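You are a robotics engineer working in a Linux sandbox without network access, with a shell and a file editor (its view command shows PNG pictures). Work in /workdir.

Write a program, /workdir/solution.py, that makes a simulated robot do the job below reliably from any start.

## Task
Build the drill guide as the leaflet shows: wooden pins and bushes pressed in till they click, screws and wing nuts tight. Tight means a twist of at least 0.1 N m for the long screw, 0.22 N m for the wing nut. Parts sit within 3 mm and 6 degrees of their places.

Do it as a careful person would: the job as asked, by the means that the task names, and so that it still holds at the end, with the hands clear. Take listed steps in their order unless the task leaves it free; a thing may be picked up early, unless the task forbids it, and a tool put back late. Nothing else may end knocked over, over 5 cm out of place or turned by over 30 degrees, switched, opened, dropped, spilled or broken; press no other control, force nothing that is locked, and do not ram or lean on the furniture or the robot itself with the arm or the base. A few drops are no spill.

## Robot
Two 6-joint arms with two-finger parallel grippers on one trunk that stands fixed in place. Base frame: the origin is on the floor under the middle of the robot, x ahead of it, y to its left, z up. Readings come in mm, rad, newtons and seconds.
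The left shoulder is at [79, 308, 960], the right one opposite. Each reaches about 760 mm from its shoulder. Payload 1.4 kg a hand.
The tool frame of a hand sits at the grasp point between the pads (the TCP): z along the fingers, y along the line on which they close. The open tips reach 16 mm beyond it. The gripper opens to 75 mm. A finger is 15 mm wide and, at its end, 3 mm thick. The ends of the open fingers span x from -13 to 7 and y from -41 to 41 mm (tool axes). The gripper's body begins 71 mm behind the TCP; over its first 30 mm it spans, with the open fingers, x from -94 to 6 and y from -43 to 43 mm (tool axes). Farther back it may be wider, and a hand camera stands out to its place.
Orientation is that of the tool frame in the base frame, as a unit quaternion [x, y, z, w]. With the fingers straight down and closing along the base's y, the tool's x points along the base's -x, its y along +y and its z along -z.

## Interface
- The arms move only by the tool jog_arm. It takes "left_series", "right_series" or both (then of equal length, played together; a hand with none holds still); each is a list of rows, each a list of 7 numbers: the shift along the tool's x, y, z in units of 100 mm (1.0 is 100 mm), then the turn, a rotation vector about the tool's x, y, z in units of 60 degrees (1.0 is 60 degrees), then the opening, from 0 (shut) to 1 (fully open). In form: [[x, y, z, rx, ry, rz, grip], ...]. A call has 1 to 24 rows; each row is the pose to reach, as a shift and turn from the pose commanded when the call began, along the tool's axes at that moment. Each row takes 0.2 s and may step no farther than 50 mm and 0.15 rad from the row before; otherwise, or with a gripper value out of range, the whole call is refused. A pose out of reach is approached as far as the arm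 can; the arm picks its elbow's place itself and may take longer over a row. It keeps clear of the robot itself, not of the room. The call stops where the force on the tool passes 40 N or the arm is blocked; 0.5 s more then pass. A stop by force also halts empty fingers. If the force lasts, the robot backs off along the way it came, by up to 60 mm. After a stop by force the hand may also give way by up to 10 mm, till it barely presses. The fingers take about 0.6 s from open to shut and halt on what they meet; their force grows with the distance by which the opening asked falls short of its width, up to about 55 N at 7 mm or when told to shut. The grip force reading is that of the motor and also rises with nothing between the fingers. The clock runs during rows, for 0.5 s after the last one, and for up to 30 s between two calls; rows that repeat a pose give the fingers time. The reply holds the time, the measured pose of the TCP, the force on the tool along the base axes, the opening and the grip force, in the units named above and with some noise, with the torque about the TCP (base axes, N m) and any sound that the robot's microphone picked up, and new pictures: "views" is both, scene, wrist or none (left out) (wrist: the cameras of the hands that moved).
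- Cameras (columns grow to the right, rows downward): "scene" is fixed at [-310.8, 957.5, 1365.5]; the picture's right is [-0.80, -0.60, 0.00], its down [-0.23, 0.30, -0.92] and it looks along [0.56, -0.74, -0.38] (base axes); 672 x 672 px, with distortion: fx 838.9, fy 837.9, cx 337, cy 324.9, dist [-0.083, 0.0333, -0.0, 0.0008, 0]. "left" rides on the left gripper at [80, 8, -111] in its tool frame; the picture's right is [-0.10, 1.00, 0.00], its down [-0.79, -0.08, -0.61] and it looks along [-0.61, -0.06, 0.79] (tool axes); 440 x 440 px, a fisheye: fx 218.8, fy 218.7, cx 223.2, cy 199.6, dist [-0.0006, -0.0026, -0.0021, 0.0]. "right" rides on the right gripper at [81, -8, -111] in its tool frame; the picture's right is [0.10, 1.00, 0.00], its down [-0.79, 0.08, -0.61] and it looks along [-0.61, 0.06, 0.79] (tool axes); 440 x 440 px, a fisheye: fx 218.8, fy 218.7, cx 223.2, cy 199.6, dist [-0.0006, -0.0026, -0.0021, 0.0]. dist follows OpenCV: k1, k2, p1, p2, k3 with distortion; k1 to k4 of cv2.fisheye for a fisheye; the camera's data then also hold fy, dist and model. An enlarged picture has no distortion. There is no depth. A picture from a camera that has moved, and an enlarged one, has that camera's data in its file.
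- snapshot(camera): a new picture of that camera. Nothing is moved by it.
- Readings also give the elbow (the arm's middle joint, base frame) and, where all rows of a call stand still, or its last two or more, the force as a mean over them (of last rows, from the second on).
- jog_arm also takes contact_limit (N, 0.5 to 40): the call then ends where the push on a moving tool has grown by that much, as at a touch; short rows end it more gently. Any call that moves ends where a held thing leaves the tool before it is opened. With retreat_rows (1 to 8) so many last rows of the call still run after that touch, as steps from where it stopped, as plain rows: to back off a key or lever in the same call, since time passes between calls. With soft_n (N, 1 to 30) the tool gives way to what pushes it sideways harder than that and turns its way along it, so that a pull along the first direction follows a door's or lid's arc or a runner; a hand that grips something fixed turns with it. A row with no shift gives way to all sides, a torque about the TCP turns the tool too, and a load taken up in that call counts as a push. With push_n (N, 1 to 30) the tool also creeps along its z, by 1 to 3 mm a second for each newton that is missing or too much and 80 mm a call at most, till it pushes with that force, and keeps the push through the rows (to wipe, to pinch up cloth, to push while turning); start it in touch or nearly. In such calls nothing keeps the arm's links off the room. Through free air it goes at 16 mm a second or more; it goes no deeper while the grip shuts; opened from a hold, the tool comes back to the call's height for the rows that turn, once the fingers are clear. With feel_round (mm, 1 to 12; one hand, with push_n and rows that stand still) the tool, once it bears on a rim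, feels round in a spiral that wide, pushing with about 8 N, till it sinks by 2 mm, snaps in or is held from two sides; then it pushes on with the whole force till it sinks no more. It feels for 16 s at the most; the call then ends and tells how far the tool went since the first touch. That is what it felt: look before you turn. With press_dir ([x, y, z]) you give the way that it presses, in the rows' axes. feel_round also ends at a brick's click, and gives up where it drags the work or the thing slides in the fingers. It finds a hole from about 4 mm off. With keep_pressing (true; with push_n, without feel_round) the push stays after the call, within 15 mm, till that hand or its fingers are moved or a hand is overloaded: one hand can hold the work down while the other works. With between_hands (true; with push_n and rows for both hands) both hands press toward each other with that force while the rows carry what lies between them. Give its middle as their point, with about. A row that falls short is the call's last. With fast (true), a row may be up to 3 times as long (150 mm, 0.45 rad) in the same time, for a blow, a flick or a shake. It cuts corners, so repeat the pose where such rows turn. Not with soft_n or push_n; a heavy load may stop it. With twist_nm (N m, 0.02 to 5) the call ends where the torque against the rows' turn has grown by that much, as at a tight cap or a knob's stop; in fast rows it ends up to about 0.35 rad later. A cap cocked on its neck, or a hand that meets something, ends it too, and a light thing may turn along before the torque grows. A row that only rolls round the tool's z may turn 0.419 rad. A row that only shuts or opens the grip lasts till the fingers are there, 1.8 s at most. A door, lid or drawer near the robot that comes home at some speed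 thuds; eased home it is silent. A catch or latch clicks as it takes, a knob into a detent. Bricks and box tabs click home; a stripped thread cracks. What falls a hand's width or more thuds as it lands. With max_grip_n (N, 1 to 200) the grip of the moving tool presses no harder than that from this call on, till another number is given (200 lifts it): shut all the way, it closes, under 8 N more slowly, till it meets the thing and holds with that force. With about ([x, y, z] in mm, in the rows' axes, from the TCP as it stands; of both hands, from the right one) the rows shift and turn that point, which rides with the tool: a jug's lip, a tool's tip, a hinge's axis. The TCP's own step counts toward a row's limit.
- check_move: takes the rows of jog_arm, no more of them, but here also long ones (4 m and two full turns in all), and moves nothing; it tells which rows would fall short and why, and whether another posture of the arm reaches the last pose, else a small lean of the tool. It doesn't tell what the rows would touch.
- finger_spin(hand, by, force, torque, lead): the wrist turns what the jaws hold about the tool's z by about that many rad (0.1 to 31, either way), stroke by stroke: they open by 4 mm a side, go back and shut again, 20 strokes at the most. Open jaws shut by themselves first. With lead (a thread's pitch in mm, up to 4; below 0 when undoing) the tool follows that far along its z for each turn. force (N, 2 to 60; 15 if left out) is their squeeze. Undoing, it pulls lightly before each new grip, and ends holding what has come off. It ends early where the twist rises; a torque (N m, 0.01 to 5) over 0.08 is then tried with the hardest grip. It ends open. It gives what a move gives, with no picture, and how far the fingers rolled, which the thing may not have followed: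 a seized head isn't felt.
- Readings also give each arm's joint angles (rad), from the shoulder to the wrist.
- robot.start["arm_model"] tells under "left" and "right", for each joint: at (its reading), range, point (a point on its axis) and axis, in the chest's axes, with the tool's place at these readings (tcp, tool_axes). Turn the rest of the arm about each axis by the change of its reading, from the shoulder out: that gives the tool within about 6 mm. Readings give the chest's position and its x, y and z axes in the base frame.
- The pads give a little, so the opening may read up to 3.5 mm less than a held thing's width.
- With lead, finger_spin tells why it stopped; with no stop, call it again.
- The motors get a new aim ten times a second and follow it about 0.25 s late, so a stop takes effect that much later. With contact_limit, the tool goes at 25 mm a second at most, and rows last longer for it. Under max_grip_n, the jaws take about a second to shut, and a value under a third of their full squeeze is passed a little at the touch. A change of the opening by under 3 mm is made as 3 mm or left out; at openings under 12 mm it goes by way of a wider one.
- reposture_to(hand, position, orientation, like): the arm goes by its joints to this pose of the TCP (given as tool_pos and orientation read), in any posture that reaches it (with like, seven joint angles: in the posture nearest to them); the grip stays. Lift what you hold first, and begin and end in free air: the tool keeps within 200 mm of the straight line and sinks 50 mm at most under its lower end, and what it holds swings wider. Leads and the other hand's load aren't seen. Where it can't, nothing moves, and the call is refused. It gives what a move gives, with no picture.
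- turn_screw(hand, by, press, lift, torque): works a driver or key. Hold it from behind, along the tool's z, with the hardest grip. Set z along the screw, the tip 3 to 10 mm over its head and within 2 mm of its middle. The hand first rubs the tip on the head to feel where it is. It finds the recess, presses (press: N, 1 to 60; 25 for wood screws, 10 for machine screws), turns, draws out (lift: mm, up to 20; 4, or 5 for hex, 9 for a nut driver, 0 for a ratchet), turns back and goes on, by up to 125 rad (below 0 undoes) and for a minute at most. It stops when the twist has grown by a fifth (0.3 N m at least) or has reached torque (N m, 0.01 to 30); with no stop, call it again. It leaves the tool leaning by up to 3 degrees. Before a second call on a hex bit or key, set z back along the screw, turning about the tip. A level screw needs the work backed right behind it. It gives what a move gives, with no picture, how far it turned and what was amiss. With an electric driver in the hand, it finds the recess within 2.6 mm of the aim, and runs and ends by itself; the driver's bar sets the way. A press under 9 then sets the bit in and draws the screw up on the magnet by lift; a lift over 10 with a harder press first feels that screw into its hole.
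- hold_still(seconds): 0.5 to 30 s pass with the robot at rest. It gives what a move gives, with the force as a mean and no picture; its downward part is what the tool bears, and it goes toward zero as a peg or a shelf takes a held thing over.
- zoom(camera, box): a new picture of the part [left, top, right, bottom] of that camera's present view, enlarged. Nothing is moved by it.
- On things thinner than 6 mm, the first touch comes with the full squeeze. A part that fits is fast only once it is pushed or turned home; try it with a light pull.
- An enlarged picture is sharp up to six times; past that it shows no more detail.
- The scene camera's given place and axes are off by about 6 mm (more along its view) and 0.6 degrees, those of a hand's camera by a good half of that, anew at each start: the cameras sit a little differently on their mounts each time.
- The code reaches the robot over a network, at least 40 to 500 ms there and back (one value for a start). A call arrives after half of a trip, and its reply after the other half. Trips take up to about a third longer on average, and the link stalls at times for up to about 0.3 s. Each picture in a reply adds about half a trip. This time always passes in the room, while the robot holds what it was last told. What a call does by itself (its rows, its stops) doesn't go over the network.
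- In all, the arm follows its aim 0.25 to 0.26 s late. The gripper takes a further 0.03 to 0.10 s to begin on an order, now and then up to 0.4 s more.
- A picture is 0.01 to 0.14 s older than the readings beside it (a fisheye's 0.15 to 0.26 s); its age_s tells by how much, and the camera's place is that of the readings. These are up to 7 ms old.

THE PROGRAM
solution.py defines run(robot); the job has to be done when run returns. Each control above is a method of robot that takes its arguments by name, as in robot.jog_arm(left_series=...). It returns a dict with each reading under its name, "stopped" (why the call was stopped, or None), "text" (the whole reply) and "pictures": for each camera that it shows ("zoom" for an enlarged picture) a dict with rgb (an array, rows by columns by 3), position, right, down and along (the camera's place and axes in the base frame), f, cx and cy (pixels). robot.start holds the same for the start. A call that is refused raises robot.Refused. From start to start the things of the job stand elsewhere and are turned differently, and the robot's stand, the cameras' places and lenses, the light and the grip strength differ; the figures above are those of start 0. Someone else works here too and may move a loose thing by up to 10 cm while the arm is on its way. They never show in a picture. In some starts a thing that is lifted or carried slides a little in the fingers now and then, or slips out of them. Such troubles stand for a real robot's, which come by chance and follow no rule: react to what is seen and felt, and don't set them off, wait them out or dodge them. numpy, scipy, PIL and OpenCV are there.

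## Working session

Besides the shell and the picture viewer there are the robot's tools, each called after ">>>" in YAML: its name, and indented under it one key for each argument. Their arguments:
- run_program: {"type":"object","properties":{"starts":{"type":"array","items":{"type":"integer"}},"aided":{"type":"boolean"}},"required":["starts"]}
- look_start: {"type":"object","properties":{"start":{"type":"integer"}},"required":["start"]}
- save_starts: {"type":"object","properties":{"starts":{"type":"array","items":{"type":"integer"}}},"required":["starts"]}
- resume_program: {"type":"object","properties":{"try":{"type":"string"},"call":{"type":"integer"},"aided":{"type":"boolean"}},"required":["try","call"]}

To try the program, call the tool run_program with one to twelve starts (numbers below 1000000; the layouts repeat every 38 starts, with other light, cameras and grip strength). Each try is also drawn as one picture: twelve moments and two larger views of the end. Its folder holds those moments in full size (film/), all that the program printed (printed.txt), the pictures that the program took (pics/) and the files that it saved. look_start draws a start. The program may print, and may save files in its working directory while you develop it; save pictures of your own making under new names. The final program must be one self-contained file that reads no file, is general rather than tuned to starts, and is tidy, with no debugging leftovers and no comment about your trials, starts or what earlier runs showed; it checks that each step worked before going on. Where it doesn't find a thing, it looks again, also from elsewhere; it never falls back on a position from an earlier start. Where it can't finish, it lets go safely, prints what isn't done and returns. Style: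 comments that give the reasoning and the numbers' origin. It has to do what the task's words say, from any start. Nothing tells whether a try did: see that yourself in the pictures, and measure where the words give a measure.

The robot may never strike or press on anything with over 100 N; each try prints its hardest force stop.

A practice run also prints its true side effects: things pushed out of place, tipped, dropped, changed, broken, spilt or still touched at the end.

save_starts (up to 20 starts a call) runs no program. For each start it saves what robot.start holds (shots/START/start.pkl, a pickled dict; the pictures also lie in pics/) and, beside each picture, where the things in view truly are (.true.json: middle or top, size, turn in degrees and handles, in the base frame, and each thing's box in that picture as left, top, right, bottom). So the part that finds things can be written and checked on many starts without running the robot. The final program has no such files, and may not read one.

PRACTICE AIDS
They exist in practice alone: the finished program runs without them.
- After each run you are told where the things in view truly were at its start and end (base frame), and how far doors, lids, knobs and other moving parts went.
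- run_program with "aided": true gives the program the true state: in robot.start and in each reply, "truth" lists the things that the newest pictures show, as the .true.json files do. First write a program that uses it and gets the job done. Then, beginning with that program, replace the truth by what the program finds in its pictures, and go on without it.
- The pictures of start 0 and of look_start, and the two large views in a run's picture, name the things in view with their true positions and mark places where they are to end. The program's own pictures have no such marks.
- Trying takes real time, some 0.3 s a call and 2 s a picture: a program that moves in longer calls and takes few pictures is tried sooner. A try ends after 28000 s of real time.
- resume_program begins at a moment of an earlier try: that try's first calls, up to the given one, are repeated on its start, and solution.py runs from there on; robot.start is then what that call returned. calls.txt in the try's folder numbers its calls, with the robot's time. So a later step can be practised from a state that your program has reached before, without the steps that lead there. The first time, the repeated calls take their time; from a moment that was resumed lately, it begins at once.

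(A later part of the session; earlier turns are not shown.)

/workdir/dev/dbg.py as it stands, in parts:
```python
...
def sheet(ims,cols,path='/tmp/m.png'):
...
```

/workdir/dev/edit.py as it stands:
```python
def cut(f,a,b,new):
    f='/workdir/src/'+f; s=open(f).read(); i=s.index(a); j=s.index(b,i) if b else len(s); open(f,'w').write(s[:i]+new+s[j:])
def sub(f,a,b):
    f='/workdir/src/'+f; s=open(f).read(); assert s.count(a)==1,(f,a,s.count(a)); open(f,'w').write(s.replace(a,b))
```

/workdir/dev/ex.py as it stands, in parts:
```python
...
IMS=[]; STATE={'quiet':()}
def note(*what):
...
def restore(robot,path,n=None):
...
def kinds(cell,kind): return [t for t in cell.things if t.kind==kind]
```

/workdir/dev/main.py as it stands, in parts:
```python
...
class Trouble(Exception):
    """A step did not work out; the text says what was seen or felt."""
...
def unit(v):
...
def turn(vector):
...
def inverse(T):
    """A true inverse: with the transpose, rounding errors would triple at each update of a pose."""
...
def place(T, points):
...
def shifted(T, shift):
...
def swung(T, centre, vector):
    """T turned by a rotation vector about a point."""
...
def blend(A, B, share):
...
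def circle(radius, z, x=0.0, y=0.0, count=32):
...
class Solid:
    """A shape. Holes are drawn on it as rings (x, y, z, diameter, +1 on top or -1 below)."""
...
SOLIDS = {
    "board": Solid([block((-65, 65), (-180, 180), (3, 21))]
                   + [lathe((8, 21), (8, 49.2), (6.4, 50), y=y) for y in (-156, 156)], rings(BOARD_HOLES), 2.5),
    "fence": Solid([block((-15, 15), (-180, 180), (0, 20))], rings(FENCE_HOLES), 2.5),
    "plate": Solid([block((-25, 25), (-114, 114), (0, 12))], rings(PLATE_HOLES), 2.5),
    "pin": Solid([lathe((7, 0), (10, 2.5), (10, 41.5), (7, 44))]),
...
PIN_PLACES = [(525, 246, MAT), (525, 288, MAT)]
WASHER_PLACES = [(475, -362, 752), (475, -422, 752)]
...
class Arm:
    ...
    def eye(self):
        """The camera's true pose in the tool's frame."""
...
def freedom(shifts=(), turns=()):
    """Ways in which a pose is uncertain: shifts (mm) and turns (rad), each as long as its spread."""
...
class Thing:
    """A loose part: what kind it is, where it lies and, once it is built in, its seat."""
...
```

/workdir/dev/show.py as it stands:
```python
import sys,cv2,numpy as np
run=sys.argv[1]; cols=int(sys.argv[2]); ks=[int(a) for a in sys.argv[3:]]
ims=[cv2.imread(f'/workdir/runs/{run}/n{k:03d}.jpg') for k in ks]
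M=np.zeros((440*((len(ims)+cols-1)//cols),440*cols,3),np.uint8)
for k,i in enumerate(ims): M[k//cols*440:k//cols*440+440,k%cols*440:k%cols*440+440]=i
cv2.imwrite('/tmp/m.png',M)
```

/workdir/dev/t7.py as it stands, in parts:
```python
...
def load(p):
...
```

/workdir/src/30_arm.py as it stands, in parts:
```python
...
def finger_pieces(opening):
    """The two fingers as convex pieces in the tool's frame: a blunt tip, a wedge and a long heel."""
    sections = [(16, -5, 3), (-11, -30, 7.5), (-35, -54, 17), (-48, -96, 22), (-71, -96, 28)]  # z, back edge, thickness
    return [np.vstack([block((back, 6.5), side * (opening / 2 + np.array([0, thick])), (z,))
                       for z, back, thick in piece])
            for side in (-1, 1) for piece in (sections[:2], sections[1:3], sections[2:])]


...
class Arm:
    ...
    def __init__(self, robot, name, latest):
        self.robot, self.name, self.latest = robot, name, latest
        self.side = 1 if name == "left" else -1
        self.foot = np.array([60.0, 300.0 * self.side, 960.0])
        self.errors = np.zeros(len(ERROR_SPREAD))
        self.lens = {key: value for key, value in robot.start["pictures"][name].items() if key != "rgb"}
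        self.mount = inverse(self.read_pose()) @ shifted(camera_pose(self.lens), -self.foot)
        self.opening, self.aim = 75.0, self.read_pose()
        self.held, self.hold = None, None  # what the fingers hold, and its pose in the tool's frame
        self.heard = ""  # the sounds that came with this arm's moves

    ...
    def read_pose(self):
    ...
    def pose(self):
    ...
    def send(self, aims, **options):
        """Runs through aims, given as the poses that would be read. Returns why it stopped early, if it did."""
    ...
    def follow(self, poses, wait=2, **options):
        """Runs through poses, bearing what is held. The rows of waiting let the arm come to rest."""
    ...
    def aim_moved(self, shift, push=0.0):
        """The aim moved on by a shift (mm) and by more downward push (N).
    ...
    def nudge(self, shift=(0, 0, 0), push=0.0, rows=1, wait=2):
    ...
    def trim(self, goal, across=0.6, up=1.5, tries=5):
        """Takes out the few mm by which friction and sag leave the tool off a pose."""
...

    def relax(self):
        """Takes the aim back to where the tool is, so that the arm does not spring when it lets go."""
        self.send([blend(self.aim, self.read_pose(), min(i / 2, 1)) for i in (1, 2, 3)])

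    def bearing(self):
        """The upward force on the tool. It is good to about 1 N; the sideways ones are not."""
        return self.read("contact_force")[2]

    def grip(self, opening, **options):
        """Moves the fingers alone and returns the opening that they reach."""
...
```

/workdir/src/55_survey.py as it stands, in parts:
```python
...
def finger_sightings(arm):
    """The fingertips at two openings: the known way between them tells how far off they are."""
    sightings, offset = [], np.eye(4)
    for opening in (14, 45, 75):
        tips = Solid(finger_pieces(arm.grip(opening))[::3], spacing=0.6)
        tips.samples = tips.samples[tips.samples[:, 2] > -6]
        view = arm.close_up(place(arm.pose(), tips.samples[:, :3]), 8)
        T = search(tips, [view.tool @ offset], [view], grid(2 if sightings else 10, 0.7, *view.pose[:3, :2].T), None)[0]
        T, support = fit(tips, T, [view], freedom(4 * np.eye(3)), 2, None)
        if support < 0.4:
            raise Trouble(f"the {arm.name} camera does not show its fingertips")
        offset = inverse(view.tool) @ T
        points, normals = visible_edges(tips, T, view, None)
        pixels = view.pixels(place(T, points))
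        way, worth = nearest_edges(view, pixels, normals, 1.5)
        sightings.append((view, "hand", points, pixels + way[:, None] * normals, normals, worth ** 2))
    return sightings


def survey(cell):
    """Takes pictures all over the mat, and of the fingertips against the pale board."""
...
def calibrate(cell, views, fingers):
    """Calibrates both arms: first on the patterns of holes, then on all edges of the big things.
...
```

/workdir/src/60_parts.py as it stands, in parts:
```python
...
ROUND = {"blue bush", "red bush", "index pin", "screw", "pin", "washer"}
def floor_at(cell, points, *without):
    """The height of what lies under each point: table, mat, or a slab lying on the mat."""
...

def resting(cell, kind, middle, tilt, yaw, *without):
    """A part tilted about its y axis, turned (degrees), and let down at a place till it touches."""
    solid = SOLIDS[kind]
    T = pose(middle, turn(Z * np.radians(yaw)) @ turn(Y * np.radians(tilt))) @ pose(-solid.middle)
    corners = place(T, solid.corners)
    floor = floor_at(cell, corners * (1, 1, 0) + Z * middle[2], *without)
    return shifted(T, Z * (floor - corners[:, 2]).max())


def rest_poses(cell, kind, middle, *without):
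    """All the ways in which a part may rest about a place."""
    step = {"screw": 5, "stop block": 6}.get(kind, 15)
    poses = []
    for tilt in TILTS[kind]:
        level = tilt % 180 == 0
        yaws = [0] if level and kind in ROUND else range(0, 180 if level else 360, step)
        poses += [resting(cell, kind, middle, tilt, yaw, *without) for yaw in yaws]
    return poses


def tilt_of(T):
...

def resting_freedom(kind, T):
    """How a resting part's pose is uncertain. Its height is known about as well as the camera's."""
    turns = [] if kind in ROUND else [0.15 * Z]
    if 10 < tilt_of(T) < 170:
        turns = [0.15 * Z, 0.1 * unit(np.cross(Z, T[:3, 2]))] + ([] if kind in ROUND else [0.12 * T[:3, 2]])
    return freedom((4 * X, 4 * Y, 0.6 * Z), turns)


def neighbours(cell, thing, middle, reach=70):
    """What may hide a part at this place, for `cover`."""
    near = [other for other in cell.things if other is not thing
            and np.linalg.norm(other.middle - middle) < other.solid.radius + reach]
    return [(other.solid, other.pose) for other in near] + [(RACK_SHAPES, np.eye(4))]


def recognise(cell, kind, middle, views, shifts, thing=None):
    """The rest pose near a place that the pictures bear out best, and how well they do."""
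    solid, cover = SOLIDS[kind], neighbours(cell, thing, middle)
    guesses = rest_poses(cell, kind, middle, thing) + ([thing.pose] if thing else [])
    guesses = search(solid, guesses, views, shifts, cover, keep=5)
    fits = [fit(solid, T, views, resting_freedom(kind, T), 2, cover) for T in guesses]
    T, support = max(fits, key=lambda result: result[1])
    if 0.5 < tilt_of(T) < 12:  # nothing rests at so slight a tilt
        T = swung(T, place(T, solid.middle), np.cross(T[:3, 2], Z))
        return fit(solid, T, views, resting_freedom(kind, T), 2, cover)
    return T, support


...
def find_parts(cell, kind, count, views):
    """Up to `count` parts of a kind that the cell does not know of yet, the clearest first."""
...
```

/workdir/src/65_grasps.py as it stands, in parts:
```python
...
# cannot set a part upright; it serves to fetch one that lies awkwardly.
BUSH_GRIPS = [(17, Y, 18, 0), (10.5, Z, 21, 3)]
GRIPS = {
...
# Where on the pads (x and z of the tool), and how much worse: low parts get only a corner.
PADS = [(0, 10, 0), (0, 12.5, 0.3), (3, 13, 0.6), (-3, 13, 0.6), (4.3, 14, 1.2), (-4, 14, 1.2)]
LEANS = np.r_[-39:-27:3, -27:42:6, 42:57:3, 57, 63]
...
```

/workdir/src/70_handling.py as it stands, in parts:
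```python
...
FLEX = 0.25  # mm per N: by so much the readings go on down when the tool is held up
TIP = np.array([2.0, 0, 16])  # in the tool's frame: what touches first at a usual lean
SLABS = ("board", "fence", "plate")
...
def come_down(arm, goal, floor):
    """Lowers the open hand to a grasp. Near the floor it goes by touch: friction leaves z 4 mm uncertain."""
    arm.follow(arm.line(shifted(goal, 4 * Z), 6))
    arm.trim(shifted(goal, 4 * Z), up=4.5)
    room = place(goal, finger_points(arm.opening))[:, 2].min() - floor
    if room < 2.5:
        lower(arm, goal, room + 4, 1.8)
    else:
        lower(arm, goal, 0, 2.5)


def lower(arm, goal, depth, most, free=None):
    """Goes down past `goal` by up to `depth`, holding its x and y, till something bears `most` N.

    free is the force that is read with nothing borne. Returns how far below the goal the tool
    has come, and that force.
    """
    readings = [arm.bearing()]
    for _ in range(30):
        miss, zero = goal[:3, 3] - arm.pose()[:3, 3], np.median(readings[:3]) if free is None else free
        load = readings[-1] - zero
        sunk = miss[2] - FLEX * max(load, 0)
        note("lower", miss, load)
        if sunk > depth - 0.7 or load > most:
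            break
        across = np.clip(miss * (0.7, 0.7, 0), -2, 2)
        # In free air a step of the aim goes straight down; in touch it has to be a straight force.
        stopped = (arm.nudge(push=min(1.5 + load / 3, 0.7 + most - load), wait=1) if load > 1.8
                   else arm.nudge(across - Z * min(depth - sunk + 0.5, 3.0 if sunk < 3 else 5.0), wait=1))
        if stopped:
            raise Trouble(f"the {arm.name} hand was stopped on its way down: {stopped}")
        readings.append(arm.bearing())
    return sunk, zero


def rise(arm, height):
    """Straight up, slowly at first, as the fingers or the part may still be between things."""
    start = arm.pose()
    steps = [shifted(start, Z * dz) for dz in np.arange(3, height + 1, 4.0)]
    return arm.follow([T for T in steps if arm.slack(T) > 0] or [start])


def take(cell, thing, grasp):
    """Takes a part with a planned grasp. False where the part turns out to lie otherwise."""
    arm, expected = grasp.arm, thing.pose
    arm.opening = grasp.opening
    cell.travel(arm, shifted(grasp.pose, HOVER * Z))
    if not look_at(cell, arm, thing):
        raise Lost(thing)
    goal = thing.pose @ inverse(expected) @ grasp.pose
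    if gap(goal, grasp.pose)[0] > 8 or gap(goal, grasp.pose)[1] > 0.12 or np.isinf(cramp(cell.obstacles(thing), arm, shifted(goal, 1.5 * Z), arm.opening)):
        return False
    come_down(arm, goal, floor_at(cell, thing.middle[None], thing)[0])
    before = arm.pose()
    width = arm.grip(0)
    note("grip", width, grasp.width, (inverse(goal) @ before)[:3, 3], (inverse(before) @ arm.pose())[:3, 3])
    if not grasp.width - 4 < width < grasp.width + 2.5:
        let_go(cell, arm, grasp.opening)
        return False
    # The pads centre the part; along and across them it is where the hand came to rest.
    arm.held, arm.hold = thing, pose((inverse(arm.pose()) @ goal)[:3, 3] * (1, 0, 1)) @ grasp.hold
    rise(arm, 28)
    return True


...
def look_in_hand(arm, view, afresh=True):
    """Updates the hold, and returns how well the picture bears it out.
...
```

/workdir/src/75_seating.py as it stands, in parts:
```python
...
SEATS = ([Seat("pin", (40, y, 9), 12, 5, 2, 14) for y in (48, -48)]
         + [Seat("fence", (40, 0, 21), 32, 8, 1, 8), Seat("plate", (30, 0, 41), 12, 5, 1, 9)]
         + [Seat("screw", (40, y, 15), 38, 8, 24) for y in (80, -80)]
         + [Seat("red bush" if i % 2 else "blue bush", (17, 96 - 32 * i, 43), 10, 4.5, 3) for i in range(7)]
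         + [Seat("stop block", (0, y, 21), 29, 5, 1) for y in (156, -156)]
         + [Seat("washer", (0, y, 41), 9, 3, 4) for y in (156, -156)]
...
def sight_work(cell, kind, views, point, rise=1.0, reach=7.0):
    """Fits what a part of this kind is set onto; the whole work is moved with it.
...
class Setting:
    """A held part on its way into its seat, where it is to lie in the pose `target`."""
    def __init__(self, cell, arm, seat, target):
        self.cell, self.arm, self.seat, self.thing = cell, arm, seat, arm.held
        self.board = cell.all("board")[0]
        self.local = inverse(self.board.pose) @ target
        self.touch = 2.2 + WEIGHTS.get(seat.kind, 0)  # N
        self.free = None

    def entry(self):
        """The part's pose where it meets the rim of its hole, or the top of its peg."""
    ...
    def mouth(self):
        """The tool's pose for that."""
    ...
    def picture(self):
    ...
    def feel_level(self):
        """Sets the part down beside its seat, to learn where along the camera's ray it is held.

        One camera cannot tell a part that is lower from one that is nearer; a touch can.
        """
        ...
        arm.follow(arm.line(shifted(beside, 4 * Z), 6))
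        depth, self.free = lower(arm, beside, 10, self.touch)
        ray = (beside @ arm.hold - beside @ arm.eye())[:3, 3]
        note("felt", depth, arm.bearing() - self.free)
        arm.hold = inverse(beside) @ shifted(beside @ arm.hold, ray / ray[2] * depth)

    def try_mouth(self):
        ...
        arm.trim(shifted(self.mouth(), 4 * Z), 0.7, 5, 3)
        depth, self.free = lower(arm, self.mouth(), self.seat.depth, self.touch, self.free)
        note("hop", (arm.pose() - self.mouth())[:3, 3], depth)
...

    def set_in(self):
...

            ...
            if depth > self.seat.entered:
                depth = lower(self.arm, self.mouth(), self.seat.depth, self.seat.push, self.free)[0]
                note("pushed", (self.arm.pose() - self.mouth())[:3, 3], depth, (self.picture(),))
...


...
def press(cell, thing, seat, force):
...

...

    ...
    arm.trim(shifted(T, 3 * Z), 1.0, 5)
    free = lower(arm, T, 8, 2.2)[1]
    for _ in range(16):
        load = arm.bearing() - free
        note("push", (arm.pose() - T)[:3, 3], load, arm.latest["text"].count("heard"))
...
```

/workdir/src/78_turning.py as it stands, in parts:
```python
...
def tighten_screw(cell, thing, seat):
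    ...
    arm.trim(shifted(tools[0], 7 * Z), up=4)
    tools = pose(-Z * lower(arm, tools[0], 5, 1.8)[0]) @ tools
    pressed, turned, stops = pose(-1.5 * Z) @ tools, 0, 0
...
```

>>> resume_program:
  try: "051_start1"
  call: 912

```text
start 1: the program crashed; ended at 1589 s after 6 calls; force stops 0; side effects: jig plate is still touched; jig bush5 is still touched; picture: runs/052_start1/film.png
truly, at the start (base frame, mm): guide fence middle [355.0, -112.0, 752.0], turned -90.0 degrees; bush plate middle [285.0, -112.0, 748.0], turned -90.0 degrees; stop block middle [263.0, -304.0, 752.0], turned 74.0 degrees; wide washer middle [375.0, -362.0, 753.0], turned -90.0 degrees; stop block middle [256.0, -367.0, 752.0], turned 109.0 degrees; wide washer middle [375.0, -422.0, 753.0], turned -90.0 degrees; index pin middle [286.0, 70.0, 762.0], turned 119.0 degrees; blue drill bush middle [235.0, 220.0, 752.0], turned -147.0 degrees; red drill bush middle [265.0, 158.0, 752.0], turned 107.0 degrees; blue drill bush middle [332.0, 207.0, 753.0], turned -84.0 degrees; red drill bush middle [465.0, 236.0, 752.0], turned 31.0 degrees; blue drill bush middle [237.0, 305.0, 752.0], turned 131.0 degrees; red drill bush middle [379.0, 158.0, 752.0], turned 106.0 degrees; blue drill bush middle [230.0, 162.0, 752.0], turned 78.0 degrees; locating pin middle [425.0, 288.0, 764.0], turned -90.0 degrees; long screw middle [260.0, 34.0, 746.0], turned -19.0 degrees
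truly, at the end (base frame, mm): guide fence middle [508.0, -112.0, 773.0], turned -90.0 degrees; bush plate middle [498.0, -112.0, 789.0], turned -89.0 degrees; stop block middle [263.0, -304.0, 752.0], turned 74.0 degrees; wide washer middle [375.0, -362.0, 753.0], turned -90.0 degrees; stop block middle [256.0, -367.0, 752.0], turned 109.0 degrees; wide washer middle [375.0, -422.0, 753.0], turned -90.0 degrees; index pin middle [293.0, 92.0, 750.0], turned 150.0 degrees; blue drill bush middle [235.0, 220.0, 752.0], turned -147.0 degrees; red drill bush middle [265.0, 158.0, 752.0], turned 107.0 degrees; blue drill bush middle [335.0, 208.0, 751.0], turned -90.0 degrees; red drill bush middle [465.0, 236.0, 752.0], turned 31.0 degrees; blue drill bush middle [485.0, -16.0, 801.0], turned 34.0 degrees; red drill bush middle [379.0, 158.0, 752.0], turned 106.0 degrees; blue drill bush middle [230.0, 162.0, 752.0], turned 78.0 degrees; wing nut middle [476.0, -490.0, 750.0], turned 9.0 degrees; long screw middle [508.0, -192.0, 778.0], turned 62.0 degrees
[916] 5 [ 0.2 -0.4 -6.8  6.4  0.2 -0.6] #0
Traceback (most recent call last):
  File "solution.py", line 14, in run
    arm.send([swung(A,c,v*np.radians(a))]*3); note(v,a,st(),(S.picture(),))
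                                              ~~~~^^^^^^^^^^^^^^^^^^^^^^^^^
  File "/workdir/dev/ex.py", line 24, in note
    if what[0] not in STATE['quiet']: print(line)
       ^^^^^^^^^^^^^^^^^^^^^^^^^^^^^
ValueError: The truth value of an array with more than one element is ambiguous. Use a.any() or a.all()
```

```bash
cd /workdir && cat > /tmp/t.py <<'EOF'
import sys,glob; sys.path.insert(0,'/workdir/dev')
from ex import *
E=[]
for f in sorted(glob.glob('/workdir/runs/014_start*/found.pk')):
    d=pickle.load(open(f,'rb')); c=d['cell']
    for a in c.arms:
        E.append(np.r_[(a.eye()-a.mount)[:3,3],a.errors[15:18],a.errors[18:21]*1000,a.errors[2]]); 
E=np.array(E); print(E); print(E.mean(0)); print(E.std(0)); print(d.keys()); print(a.mount.round(2))
EOF
python /tmp/t.py; cat dev/t6.py; ls runs/014_start1 | head -30
```

```text
[[ -3.   -2.2   5.   -1.9  -0.5   5.9   7.7   7.9  -1.    7.3]
 [ -0.8  -0.1   3.2  -0.2  -1.3   3.   -1.8  -1.9   0.3  -6.1]
 [  4.1   0.5   3.6   0.1  -5.5   0.3  -2.7  -0.6   0.8  11.3]
 [  4.9   2.    2.4   2.5  -5.1  -0.9   2.4  -0.4  -2.1   2.9]
 [ -1.4   2.2   5.2   2.3  -2.2   4.9  -0.9   0.4  -7.  -11. ]
 [ -2.6  -2.2  -0.8  -2.5   2.4   0.8   8.4 -10.1   0.9 -16.7]
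 [ -2.7   1.5   0.1   1.7   2.    1.6   7.8   5.8  -2.2   0.3]
 [  5.5  -2.6  -4.1  -2.1  -2.   -6.8   3.2   0.6   4.   -8.9]
 [ -2.5   1.3   2.1   1.6   0.6   3.2   0.9   4.   -2.8  15.1]
 [ -0.3  -4.7   6.2  -4.6  -3.9   4.8   1.9   5.6   4.   -2.8]
 [ -1.4   0.2   2.4   0.4  -0.4   2.7  -1.   11.7  -6.8   3.9]
 [  2.8   0.8  -0.9   1.   -1.6  -2.3  -0.1   0.1   5.2  -9.1]
 [ -3.1   3.7   7.5   4.   -2.4   7.5  -2.2  10.2  -4.9   8.9]
 [  3.9  -0.9  -2.   -0.5  -1.9  -4.    3.4 -10.5  -0.2   1.5]
 [ -0.9  -0.9  -0.7  -0.8   1.2   0.1   7.9   7.5  -0.1 -11.2]
 [  1.1  -0.8  -3.5  -0.7   1.2  -3.4   6.8  -1.7   5.3 -30.4]
 [  3.4   2.4   3.8   2.   -5.1   0.8  -6.2  13.6  -2.8  16.6]
 [  2.1   2.4  -0.5   2.6  -1.2  -1.5  10.    6.1   3.5  -0.7]
 [  2.1  -3.3   0.1  -3.5  -1.4  -1.    9.8   5.3  -6.6   5.2]
 [ -1.8   3.2   2.9   3.   -0.1   3.6   2.7  -0.5  -0.8   1. ]
 [  2.1   0.7  -1.5   0.5  -0.7  -2.5   2.8   9.   -1.7  14.6]
 [  4.4  -3.2   5.5  -2.8  -7.    1.5  -0.6   3.6  -3.5   1.9]
 [ -1.6  -1.7   0.6  -1.5   1.    1.6  -2.8  13.5  -7.9   1.6]
 [  1.6   1.4  -0.6   1.6  -0.8  -1.3   4.1  -2.6  -0.9  -2.1]]
[ 0.6 -0.   1.5  0.1 -1.5  0.8  2.6  3.2 -1.1 -0.3]
[ 2.7  2.2  3.   2.2  2.4  3.3  4.4  6.3  3.8 10.6]
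dict_keys(['cell', 'n'])
[[   0.1   -0.8   -0.6   80.7]
 [   1.     0.1    0.1   -8.2]
 [   0.    -0.6    0.8 -111.1]
 [   0.     0.     0.     1. ]]
from t3 import *
for s in map(int,sys.argv[1:]):
    d=pickle.load(open(f'../runs/014_start{s}/cal.pk','rb')); cell,views=d['cell'],d['views']
    cell.things=[Thing(k,T) for k,T in d['poses'].items()]
    cell.things+=[Thing('pin',pose(p)) for p in PIN_PLACES]+[Thing('washer',pose(p)) for p in WASHER_PLACES]
    for kind,n in (('stop block',2),('blue bush',4),('red bush',3),('index pin',1),('wing nut',2),('screw',2)): cell.things+=find_parts(cell,kind,n,views)[:n]
    pickle.dump(dict(cell=cell,n=d['n']),open(f'../runs/014_start{s}/found.pk','wb')); print(s,d['n'])
cal.pk
calls.txt
film
film.png
found.pk
log.txt
pics
printed.txt
solution.py
survey.pk
```

```bash
cd /workdir && cat > /tmp/e.py <<'EOF'
import sys; sys.path.insert(0,'/workdir/dev')
from edit import *
cut('30_arm.py','    def relax(self):','    def bearing','''    def relax(self):
        """Takes the push off, so that the arm does not spring when it lets go, but stays in touch."""
        for _ in range(3):
            load = self.bearing() - self.free
            if load < 2 or self.nudge(push=1 - load, rows=int(load / 3) + 2):
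                break

''')
sub('30_arm.py','''        self.heard = ""  #''','''        self.free = 0.0  # the upward force that is read with nothing borne
        self.heard = ""  #''')
cut('70_handling.py','def lower(','def rise','''def lower(arm, goal, depth, most, touching=False):
    """Goes down past `goal` by up to `depth`, holding its x and y, till something bears `most` N.

    Returns how far below the goal the tool has come. Unless it may be touching already, its
    first readings tell what force is read with nothing borne.
    """
    readings = [arm.bearing()]
    for _ in range(30):
        if not touching:
            arm.free = np.median(readings[:3])
        miss, load = goal[:3, 3] - arm.pose()[:3, 3], readings[-1] - arm.free
        sunk = miss[2] - FLEX * max(load, 0)
        note("lower", miss, load)
        if sunk > depth - 0.7 or load > most:
            break
        across = np.clip(miss * (0.7, 0.7, 0), -2, 2)
        # In free air a step of the aim goes straight down; in touch it has to be a straight force.
        stopped = (arm.nudge(push=min(1.5 + load / 3, 0.7 + most - load), wait=1) if load > 1.8
                   else arm.nudge(across - Z * min(depth - sunk + 0.5, 3.0 if sunk < 3 else 5.0), wait=1))
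        if stopped:
            raise Trouble(f"the {arm.name} hand was stopped on its way down: {stopped}")
        readings.append(arm.bearing())
    return sunk


''')
sub('75_seating.py','''        self.free = None
''','')
sub('75_seating.py','''depth, self.free = lower(arm, beside, 10, self.touch)''','''depth = lower(arm, beside, 10, self.touch)''')
sub('75_seating.py','''arm.bearing() - self.free)''','''arm.bearing() - arm.free)''')
sub('75_seating.py','''depth, self.free = lower(arm, self.mouth(), self.seat.depth, self.touch, self.free)''','''depth = lower(arm, self.mouth(), self.seat.depth, self.touch)''')
sub('75_seating.py','''self.seat.push, self.free)[0]''','''self.seat.push, touching=True)''')
sub('75_seating.py','''    free = lower(arm, T, 8, 2.2)[1]
''','''    lower(arm, T, 8, 2.2)
''')
sub('75_seating.py','''load = arm.bearing() - free''','''load = arm.bearing() - arm.free''')
sub('78_turning.py','lower(arm, tools[0], 5, 1.8)[0])','lower(arm, tools[0], 5, 1.8))')
EOF
python /tmp/e.py; python build.py; sed -i 's/a.robot=r; a.latest=latest; a.heard=.."*/a.robot=r; a.latest=latest; a.free=getattr(a,"free",0.); a.heard=""/; s/if what\[0\] not in STATE/if str(what[0]) not in STATE/' dev/ex.py; grep -n "a.robot" dev/ex.py
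cat > solution.py <<'EOF'
import sys; sys.path.insert(0,'/workdir/dev')
from ex import *
STATE['quiet']=('lower','slide','push','in hand','work','look','stroke','state','pressed','felt'); STATE['views']=False
def run(robot):
  try:
    cell,r,d=restore(robot,'/workdir/runs/050_start1/a7.pk'); board=kinds(cell,'board')[0]
    seat=SEATS[7]; g=d['g']; arm=g.arm; t=arm.held
    S=Setting(cell,arm,seat,d['target']); S.feel_level()
    def st(): return np.r_[(arm.pose()@arm.hold-S.entry())[:3,3]+Z*FLEX*(arm.bearing()-arm.free),arm.bearing()-arm.free]
    u=unit((S.entry()-S.mouth()@arm.eye())[:3,3]*(1,1,0))
    for off in ((1,0),(0,1),(-1,0),(0,-1),(.7,.7),(-.7,.7)):
      for how in 'ABC':
        arm.relax(); arm.follow([blend(arm.pose(),shifted(S.mouth(),5*Z),s) for s in (.3,.6,1)])
        if how=='A':
            view=S.picture(); look_in_hand(arm,view,False); sight_work(cell,t.kind,[view],S.entry()[:3,3],.1,3)
        goal=shifted(S.mouth(),(*off,0)); foot=place(goal@arm.hold,2.3*Z)
        tilt=np.cross(Z,u)*np.radians(6)   # top leans along u: the low edge is on the +u side
        if how=='B': goal=swung(goal,foot,tilt); arm.follow([shifted(goal,4*Z)])
        arm.trim(shifted(goal,4*Z),.5,5,4)
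        lower(arm,goal,6,2.2); out=[st()]
        if how=='A':
            for a in (8,14):
                arm.send([arm.aim_moved(a*k*v) for v in circle(1,0,count=8)[[0,2,1,3]] for k in (.5,1,0,-1,0)]+[arm.aim]*2); out.append(st())
        if how=='B':
            arm.nudge(8*u,rows=3); out.append(st())
            A=arm.aim; c=place(arm.read_pose()@arm.hold,2.3*Z)
            arm.send([swung(A,c,-tilt*k/4) for k in (1,2,3,4,4,4)]); out.append(st())
        if how=='C':
            c=place(arm.read_pose()@arm.hold,2.3*Z); A=arm.aim
            for a in (4,8):
                arm.send([swung(A,c,v*np.radians(a)) for v in circle(1,0,count=8)]*2+[A]*3); out.append(st())
        lower(arm,goal,6,4,True); out.append(st())
        note(how,off,*out)
  finally: sheet(IMS[-12:],6,'m.png')
EOF
```

```text
30:        a.robot=r; a.latest=latest; a.free=getattr(a,"free",0.); a.heard=""
```

>>> resume_program:
  try: "050_start1"
  call: 957

```text
start 1: the program ran to its end; ended at 2035 s after 240 calls; force stops 0; side effects: jig plate is still touched; jig bush6 is still touched; picture: runs/053_start1/film.png
truly, at the start (base frame, mm): guide fence middle [355.0, -112.0, 752.0], turned -90.0 degrees; bush plate middle [285.0, -112.0, 748.0], turned -90.0 degrees; stop block middle [263.0, -304.0, 752.0], turned 74.0 degrees; wide washer middle [375.0, -362.0, 753.0], turned -90.0 degrees; stop block middle [256.0, -367.0, 752.0], turned 109.0 degrees; wide washer middle [375.0, -422.0, 753.0], turned -90.0 degrees; index pin middle [286.0, 70.0, 762.0], turned 119.0 degrees; blue drill bush middle [235.0, 220.0, 752.0], turned -147.0 degrees; red drill bush middle [265.0, 158.0, 752.0], turned 107.0 degrees; blue drill bush middle [332.0, 207.0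, 753.0], turned -84.0 degrees; red drill bush middle [465.0, 236.0, 752.0], turned 31.0 degrees; blue drill bush middle [237.0, 305.0, 752.0], turned 131.0 degrees; red drill bush middle [379.0, 158.0, 752.0], turned 106.0 degrees; blue drill bush middle [230.0, 162.0, 752.0], turned 78.0 degrees; locating pin middle [425.0, 288.0, 764.0], turned -90.0 degrees; long screw middle [260.0, 34.0, 746.0], turned -19.0 degrees
truly, at the end (base frame, mm): guide fence middle [509.0, -112.0, 773.0], turned -90.0 degrees; bush plate middle [499.0, -112.0, 789.0], turned -91.0 degrees; stop block middle [263.0, -304.0, 752.0], turned 74.0 degrees; wide washer middle [375.0, -362.0, 753.0], turned -90.0 degrees; wide washer middle [375.0, -422.0, 753.0], turned -90.0 degrees; index pin middle [293.0, 92.0, 750.0], turned 150.0 degrees; blue drill bush middle [235.0, 220.0, 752.0], turned -147.0 degrees; red drill bush middle [265.0, 158.0, 752.0], turned 107.0 degrees; blue drill bush middle [335.0, 208.0, 751.0], turned -90.0 degrees; red drill bush middle [465.0, 236.0, 752.0], turned 31.0 degrees; blue drill bush middle [484.0, -16.0, 800.0], turned 52.0 degrees; red drill bush middle [486.0, -47.0, 805.0], turned 12.0 degrees; blue drill bush middle [230.0, 162.0, 752.0], turned 78.0 degrees; locating pin middle [508.0, -160.0, 773.0], turned 8.0 degrees; long screw middle [509.0, -32.0, 778.0], turned 77.0 degrees; wing nut middle [476.0, -490.0, 750.0], turned 9.0 degrees
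[983] A (1, 0) [2.7 1.1 0.5 3.2] [4.6 1.  0.3 1.3] [ 2.7 -1.6 -1.2  1.8] [ 3.  -2.1 -0.9  4.9]
[997] B (1, 0) [ 0.8 -0.4 -2.   3.8] [ 2.1 -1.5 -2.3  2.5] [ 3.2 -0.8 -1.   4.6] [ 3.2 -0.8 -1.   4.6]
[1008] C (1, 0) [ 0.9  0.1 -0.8  3.6] [ 2.2 -0.5 -1.2  1. ] [ 2.3  0.6 -1.7  0.9] [ 2.4  0.5 -1.   4.8]
[1020] A (0, 1) [ 0.   1.3 -0.9  3.1] [ 1.9  2.1 -1.5  1. ] [ 2.5  1.5 -0.6  4.9] [ 2.5  1.5 -0.6  4.9]
[1030] B (0, 1) [0.3 1.5 0.1 3.3] [2.2 1.3 0.  2.7] [4.4 2.  0.3 4.6] [4.4 2.  0.3 4.6]
[1045] C (0, 1) [ 0.6  2.7 -0.2  3.2] [ 1.3  0.9 -1.3  0.9] [ 1.5  1.3 -1.2  0.8] [ 1.8  1.2 -0.9  6.5]
[1058] A (-1, 0) [ 0.3  0.5 -1.   3.1] [ 0.6 -0.3 -1.5  0.8] [ 1.7  0.7 -1.3  1.1] [ 1.2  0.5 -1.1  4.5]
[1071] B (-1, 0) [-0.9  0.5 -1.3  2.6] [ 0.3 -0.  -0.7  4.5] [ 2.3 -0.6 -1.2  4.3] [ 2.3 -0.6 -1.2  4.3]
[1083] C (-1, 0) [-1.2  0.4 -0.5  2.3] [ 0.1  0.3 -1.7 -0.1] [ 2.2  0.3 -1.5  0.8] [ 1.9  0.8 -1.2  5.4]
[1095] A (0, -1) [ 1.2 -0.7 -0.8  3.5] [ 3.  -0.6 -0.5  3.1] [ 3.3 -1.7 -1.3  1.8] [ 2.1  0.2 -0.8  5.2]
[1106] B (0, -1) [ 1.6 -0.9 -1.9  2.6] [ 3.4 -0.8 -1.6  3.9] [ 3.9 -0.5 -0.8  4.6] [ 3.9 -0.5 -0.8  4.6]
[1120] C (0, -1) [ 1.2 -0.6 -1.5  3. ] [ 1.8 -0.9 -1.4  2. ] [ 3.  -1.  -1.4  3. ] [ 2.1 -0.2 -1.2  7.3]
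[1133] A (0.7, 0.7) [ 1.1  1.  -1.3  3.2] [ 1.   0.5 -1.7  2. ] [ 2.1  0.3 -1.7  1.2] [ 1.5  0.4 -1.3  6.2]
[1147] B (0.7, 0.7) [ 1.   1.2 -0.2  4.1] [ 4.7  1.2 -0.6  2.1] [10.7  3.5 -0.2  2.8] [10.1  3.8  0.1  6.5]
[1161] C (0.7, 0.7) [ 1.7  0.6 -1.   4. ] [ 2.2  0.2 -1.2  2.8] [ 2.5  0.3 -1.8  1.1] [ 1.9  1.4 -1.1  5.5]
[1172] A (-0.7, 0.7) [-0.5  1.4 -0.   3.2] [ 1.1  1.5 -1.1  2.8] [ 2.3  1.7 -0.9  2.2] [ 2.1  1.6 -0.7  4.6]
[1184] B (-0.7, 0.7) [ 0.2  0.9 -1.3  2.3] [ 2.3 -0.1 -1.7  3.7] [ 3.5  0.7 -0.6  4.7] [ 3.5  0.7 -0.6  4.7]
[1197] C (-0.7, 0.7) [ 0.4  1.8 -1.5  2.5] [ 0.9  1.3 -1.7 -0.2] [ 0.4  1.1 -1.5 -0.2] [-0.   1.4 -1.3  6.8]
```

```bash
cd /workdir && grep NOTE runs/050_start1/log.txt | sed -n '/\[948\] plan/,/\[977\] hop/p' | cut -c8-150;  grep NOTE runs/050_start1/log.txt | sed -n '/\[875\] plan/,/\[895\] felt/p' | cut -c8-150; python dev/show.py 050_start1 4 0 1 2 15 16 17
```

```text
[948] plan red bush [479.8 158.8 753.3] 5 [(0.1, 'r', 21, True)]
[950] look red bush 0.79 [-1.4  0.5  1.6] 0.00 #15
[953] lower [ 0.3  0.3 -7.3] 0.00
[954] lower [-0.6  1.7 -4. ] 0.40
[955] lower [0.6 2.4 3.5] -0.10
[956] grip 16.80 18 [3.4 0.6 2.5] [-2.2 -0.7 -1.5]
[957] lean 18.31 [   4.2    0.    25.1    0.  -161.7    0. ]
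[957] state a7 call 957
[962] in hand red bush 0.78 [ 0.8 -0.2  4. ] [-1.   0.   0.1] #16
[962] work red bush 0.79 [-1.7 -0.9  1.4] 0.04 #17
[963] lower [ 0.8  0.7 -5.3] 0.00
[964] lower [-0.4 -0.  -1.8] 0.50
[965] lower [-0.6 -0.1 -1.5] 0.20
[966] lower [-0.9  0.3 -1.6] 1.90
[967] lower [-0.1 -0.3 -1. ] 1.00
[968] lower [-0.5  0.2 -0.8] 4.00
[968] felt -1.83 4.00
[970] in hand red bush 0.76 [1.  0.1 0.1] [ 0.2 -1.  -0.1] #18
[970] work red bush 0.83 [0.9 0.  0.1] 0.36 #19
[971] lower [ 0.2  0.  -1.8] -1.80
[972] lower [ 0.4 -0.1  0.2] -0.50
[973] lower [-0.4 -1.4  0.9] -0.50
[974] lower [-0.7 -0.5  1.9] 0.60
[975] lower [-0.8 -0.7  2. ] 2.10
[976] lower [-0.5 -1.2  2.1] 1.70
[977] lower [-1.  -0.4  2.3] 4.60
[977] hop [ 1.   0.4 -2.3] 1.20
[875] plan blue bush [337.7 301.8 755. ] 0 [(0.8, 'l', 21, True)]
[878] look blue bush 0.79 [-1.7  3.3  2. ] 0.00 #1
[881] lower [-0.6  0.1 -4.3] 0.00
[882] lower [ 1.3 -0.3 -1.7] 0.50
[883] lower [ 1.2 -0.6  0.7] 1.30
[884] grip 16.50 18 [-0.4  1.1  0.9] [ 0.6 -0.1  0.1]
[885] lean 21.00 [   6.    -0.    24.8   -0.  -159.     0. ]
[885] state a6 call 885
[889] in hand blue bush 0.72 [ 0.8 -0.2  1.6] [-1.1  0.2 -0.1] #2
[889] work blue bush 0.81 [-2.4 -2.2 -3.4] 0.57 #3
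[890] lower [-4.5 -2.6 -6.2] 0.00
[891] lower [-2.6 -0.7 -1.9] 0.35
[892] lower [-2.  -0.3 -1. ] 0.00
[893] lower [-2.1 -0.2 -1. ] 1.50
[894] lower [-1.7  0.  -0.6] 1.10
[895] lower [-1.6  0.1 -0.5] 2.50
[895] felt -1.16 2.50
```

View /tmp/m.png

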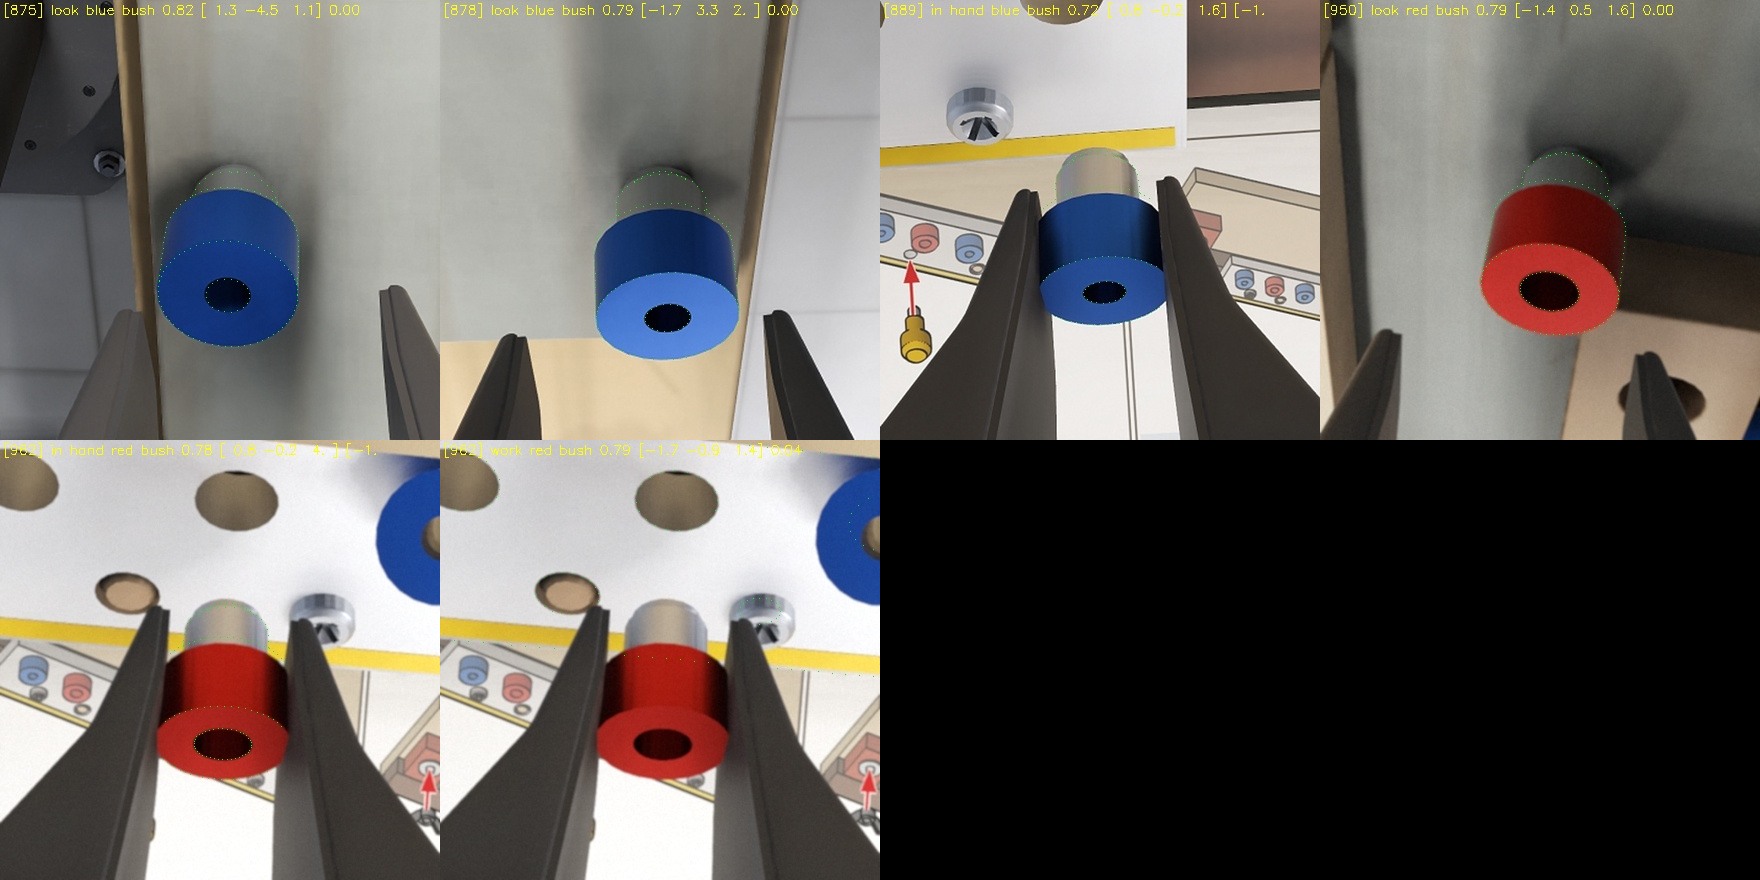

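```bash
cd /workdir && cat runs/014_start1/solution.py | head -30; cat > /tmp/e.py <<'EOF'
import sys; sys.path.insert(0,'/workdir/dev')
from edit import *
sub('30_arm.py','sections = [(16, -5, 3),','sections = [(17, -5, 3),')
sub('30_arm.py','''a blunt tip, a wedge and a long heel."""''','''a blunt tip, a wedge and a long heel.

    The tips end at 16 mm, but are felt to touch about 1 mm sooner.
    """''')
sub('55_survey.py','''        tips = Solid(finger_pieces(arm.grip(opening))[::3], spacing=0.6)
''','''        # Their rounded corners make the tips look shorter than they are.
        tips = Solid([piece - (0.7, 0, 2.5) for piece in finger_pieces(arm.grip(opening))[::3]], spacing=0.6)
''')
sub('70_handling.py','TIP = np.array([2.0, 0, 16])','TIP = np.array([2.0, 0, 17])')
cut('60_parts.py','def resting_freedom','def neighbours','''def resting_freedom(kind, T):
    """How a resting part's pose is uncertain. Its size in a picture is too poor a guide to its height."""
    turns, rise = [] if kind in ROUND else [0.15 * Z], 0.05
    if 10 < tilt_of(T) < 170:
        turns = [0.15 * Z, 0.1 * unit(np.cross(Z, T[:3, 2]))] + ([] if kind in ROUND else [0.12 * T[:3, 2]])
        rise = 0.25
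    return freedom((4 * X, 4 * Y, rise * Z), turns)


''')
sub('60_parts.py','''rest_poses(cell, kind, middle, thing) + ([thing.pose] if thing else [])''','''rest_poses(cell, kind, middle, thing) + ([let_down(cell, kind, thing.pose, thing)] if thing else [])''')
cut('60_parts.py','def resting(','def rest_poses','''def let_down(cell, kind, T, *without):
    """A part's pose moved straight up or down till it touches what it lies on."""
    corners = place(T, SOLIDS[kind].corners)
    floor = floor_at(cell, corners * (1, 1, 0) + Z * place(T, SOLIDS[kind].middle)[2], *without)
    return shifted(T, Z * (floor - corners[:, 2]).max())


def resting(cell, kind, middle, tilt, yaw, *without):
    """A part tilted about its y axis, turned (degrees), and let down at a place."""
    T = pose(middle, turn(Z * np.radians(yaw)) @ turn(Y * np.radians(tilt))) @ pose(-SOLIDS[kind].middle)
    return let_down(cell, kind, T, *without)


''')
sub('60_parts.py','''        T = swung(T, place(T, solid.middle), np.cross(T[:3, 2], Z))
''','''        T = let_down(cell, kind, swung(T, place(T, solid.middle), np.cross(T[:3, 2], Z)), thing)
''')
sub('65_grasps.py','BUSH_GRIPS = [(17, Y, 18, 0), (10.5, Z, 21, 3)]','BUSH_GRIPS = [(19, Y, 18, 0), (16, Y, 18, 0.2), (10.5, Z, 21, 3)]')
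sub('65_grasps.py','PADS = [(0, 10, 0), (0, 12.5, 0.3), (3, 13, 0.6), (-3, 13, 0.6), (4.3, 14, 1.2), (-4, 14, 1.2)]','PADS = [(0, 10, 0), (0, 12.5, 0.3), (3, 13.5, 0.6), (-2.5, 13.5, 0.6), (4.3, 15, 1.2), (-3.5, 15, 1.2)]')
sub('75_seating.py','(17, 96 - 32 * i, 43), 10, 4.5, 3)','(17, 96 - 32 * i, 43), 10, 5, 0)')
sub('70_handling.py','''        lower(arm, goal, 0, 2.5)
''','''        lower(arm, goal, 0, 2.5)
        if arm.bearing() - arm.free < 2:
            arm.trim(goal, 1.5, 1.8)
''')
sub('70_handling.py','''pose((inverse(arm.pose()) @ goal)[:3, 3] * (1, 0, 1))''','''pose((inverse(blend(before, arm.pose(), 0.5)) @ goal)[:3, 3] * (1, 0, 1))''')
EOF
python /tmp/e.py; python build.py
cat > dev/t11.py <<'EOF'
# recalibrate saved surveys with the corrected fingertips; find the parts again
from ex import *
for s in map(int,sys.argv[1:]):
    d=pickle.load(open(f'../runs/014_start{s}/survey.pk','rb')); cell,views,fingers=d['cell'],d['views'],d['fingers']
    old=pickle.load(open(f'../runs/014_start{s}/found.pk','rb'))
    fingers=[(v,n,p-(.7,0,1.5),*r) for v,n,p,*r in fingers]
    poses,miss,_=calibrate(cell,views,fingers)
    cell.things=[Thing(k,T) for k,T in poses.items()]
    cell.things+=[Thing('pin',pose(p)) for p in PIN_PLACES]+[Thing('washer',pose(p)) for p in WASHER_PLACES]
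    for kind,n in (('stop block',2),('blue bush',4),('red bush',3),('index pin',1),('wing nut',2),('screw',2)): cell.things+=find_parts(cell,kind,n,views)[:n]
    pickle.dump(dict(cell=cell,n=old['n']),open(f'../runs/014_start{s}/found2.pk','wb'))
    print(s,round(miss,2),[(a.eye()-b.eye())[:3,3] for a,b in zip(cell.arms,old['cell'].arms)],len(cell.things))
EOF
cd dev && OMP_NUM_THREADS=1 python t11.py 1
```

```text
import sys,time; sys.path.insert(0,'/workdir/dev')
from main import *
from rec import *
def run(robot):
    robot=Rec(robot); t=time.time(); cell=Cell(robot)
    views,fingers=survey(cell)
    for v in views+[f[0] for f in fingers]: v.field=None
    save(dict(cell=cell,views=views,fingers=fingers,truth=robot.truth,n=robot.n),'survey.pk')
1 0.48 [array([-1.1,  0.4, -1.9]), array([-1. ,  0.4, -2. ])] 21
```

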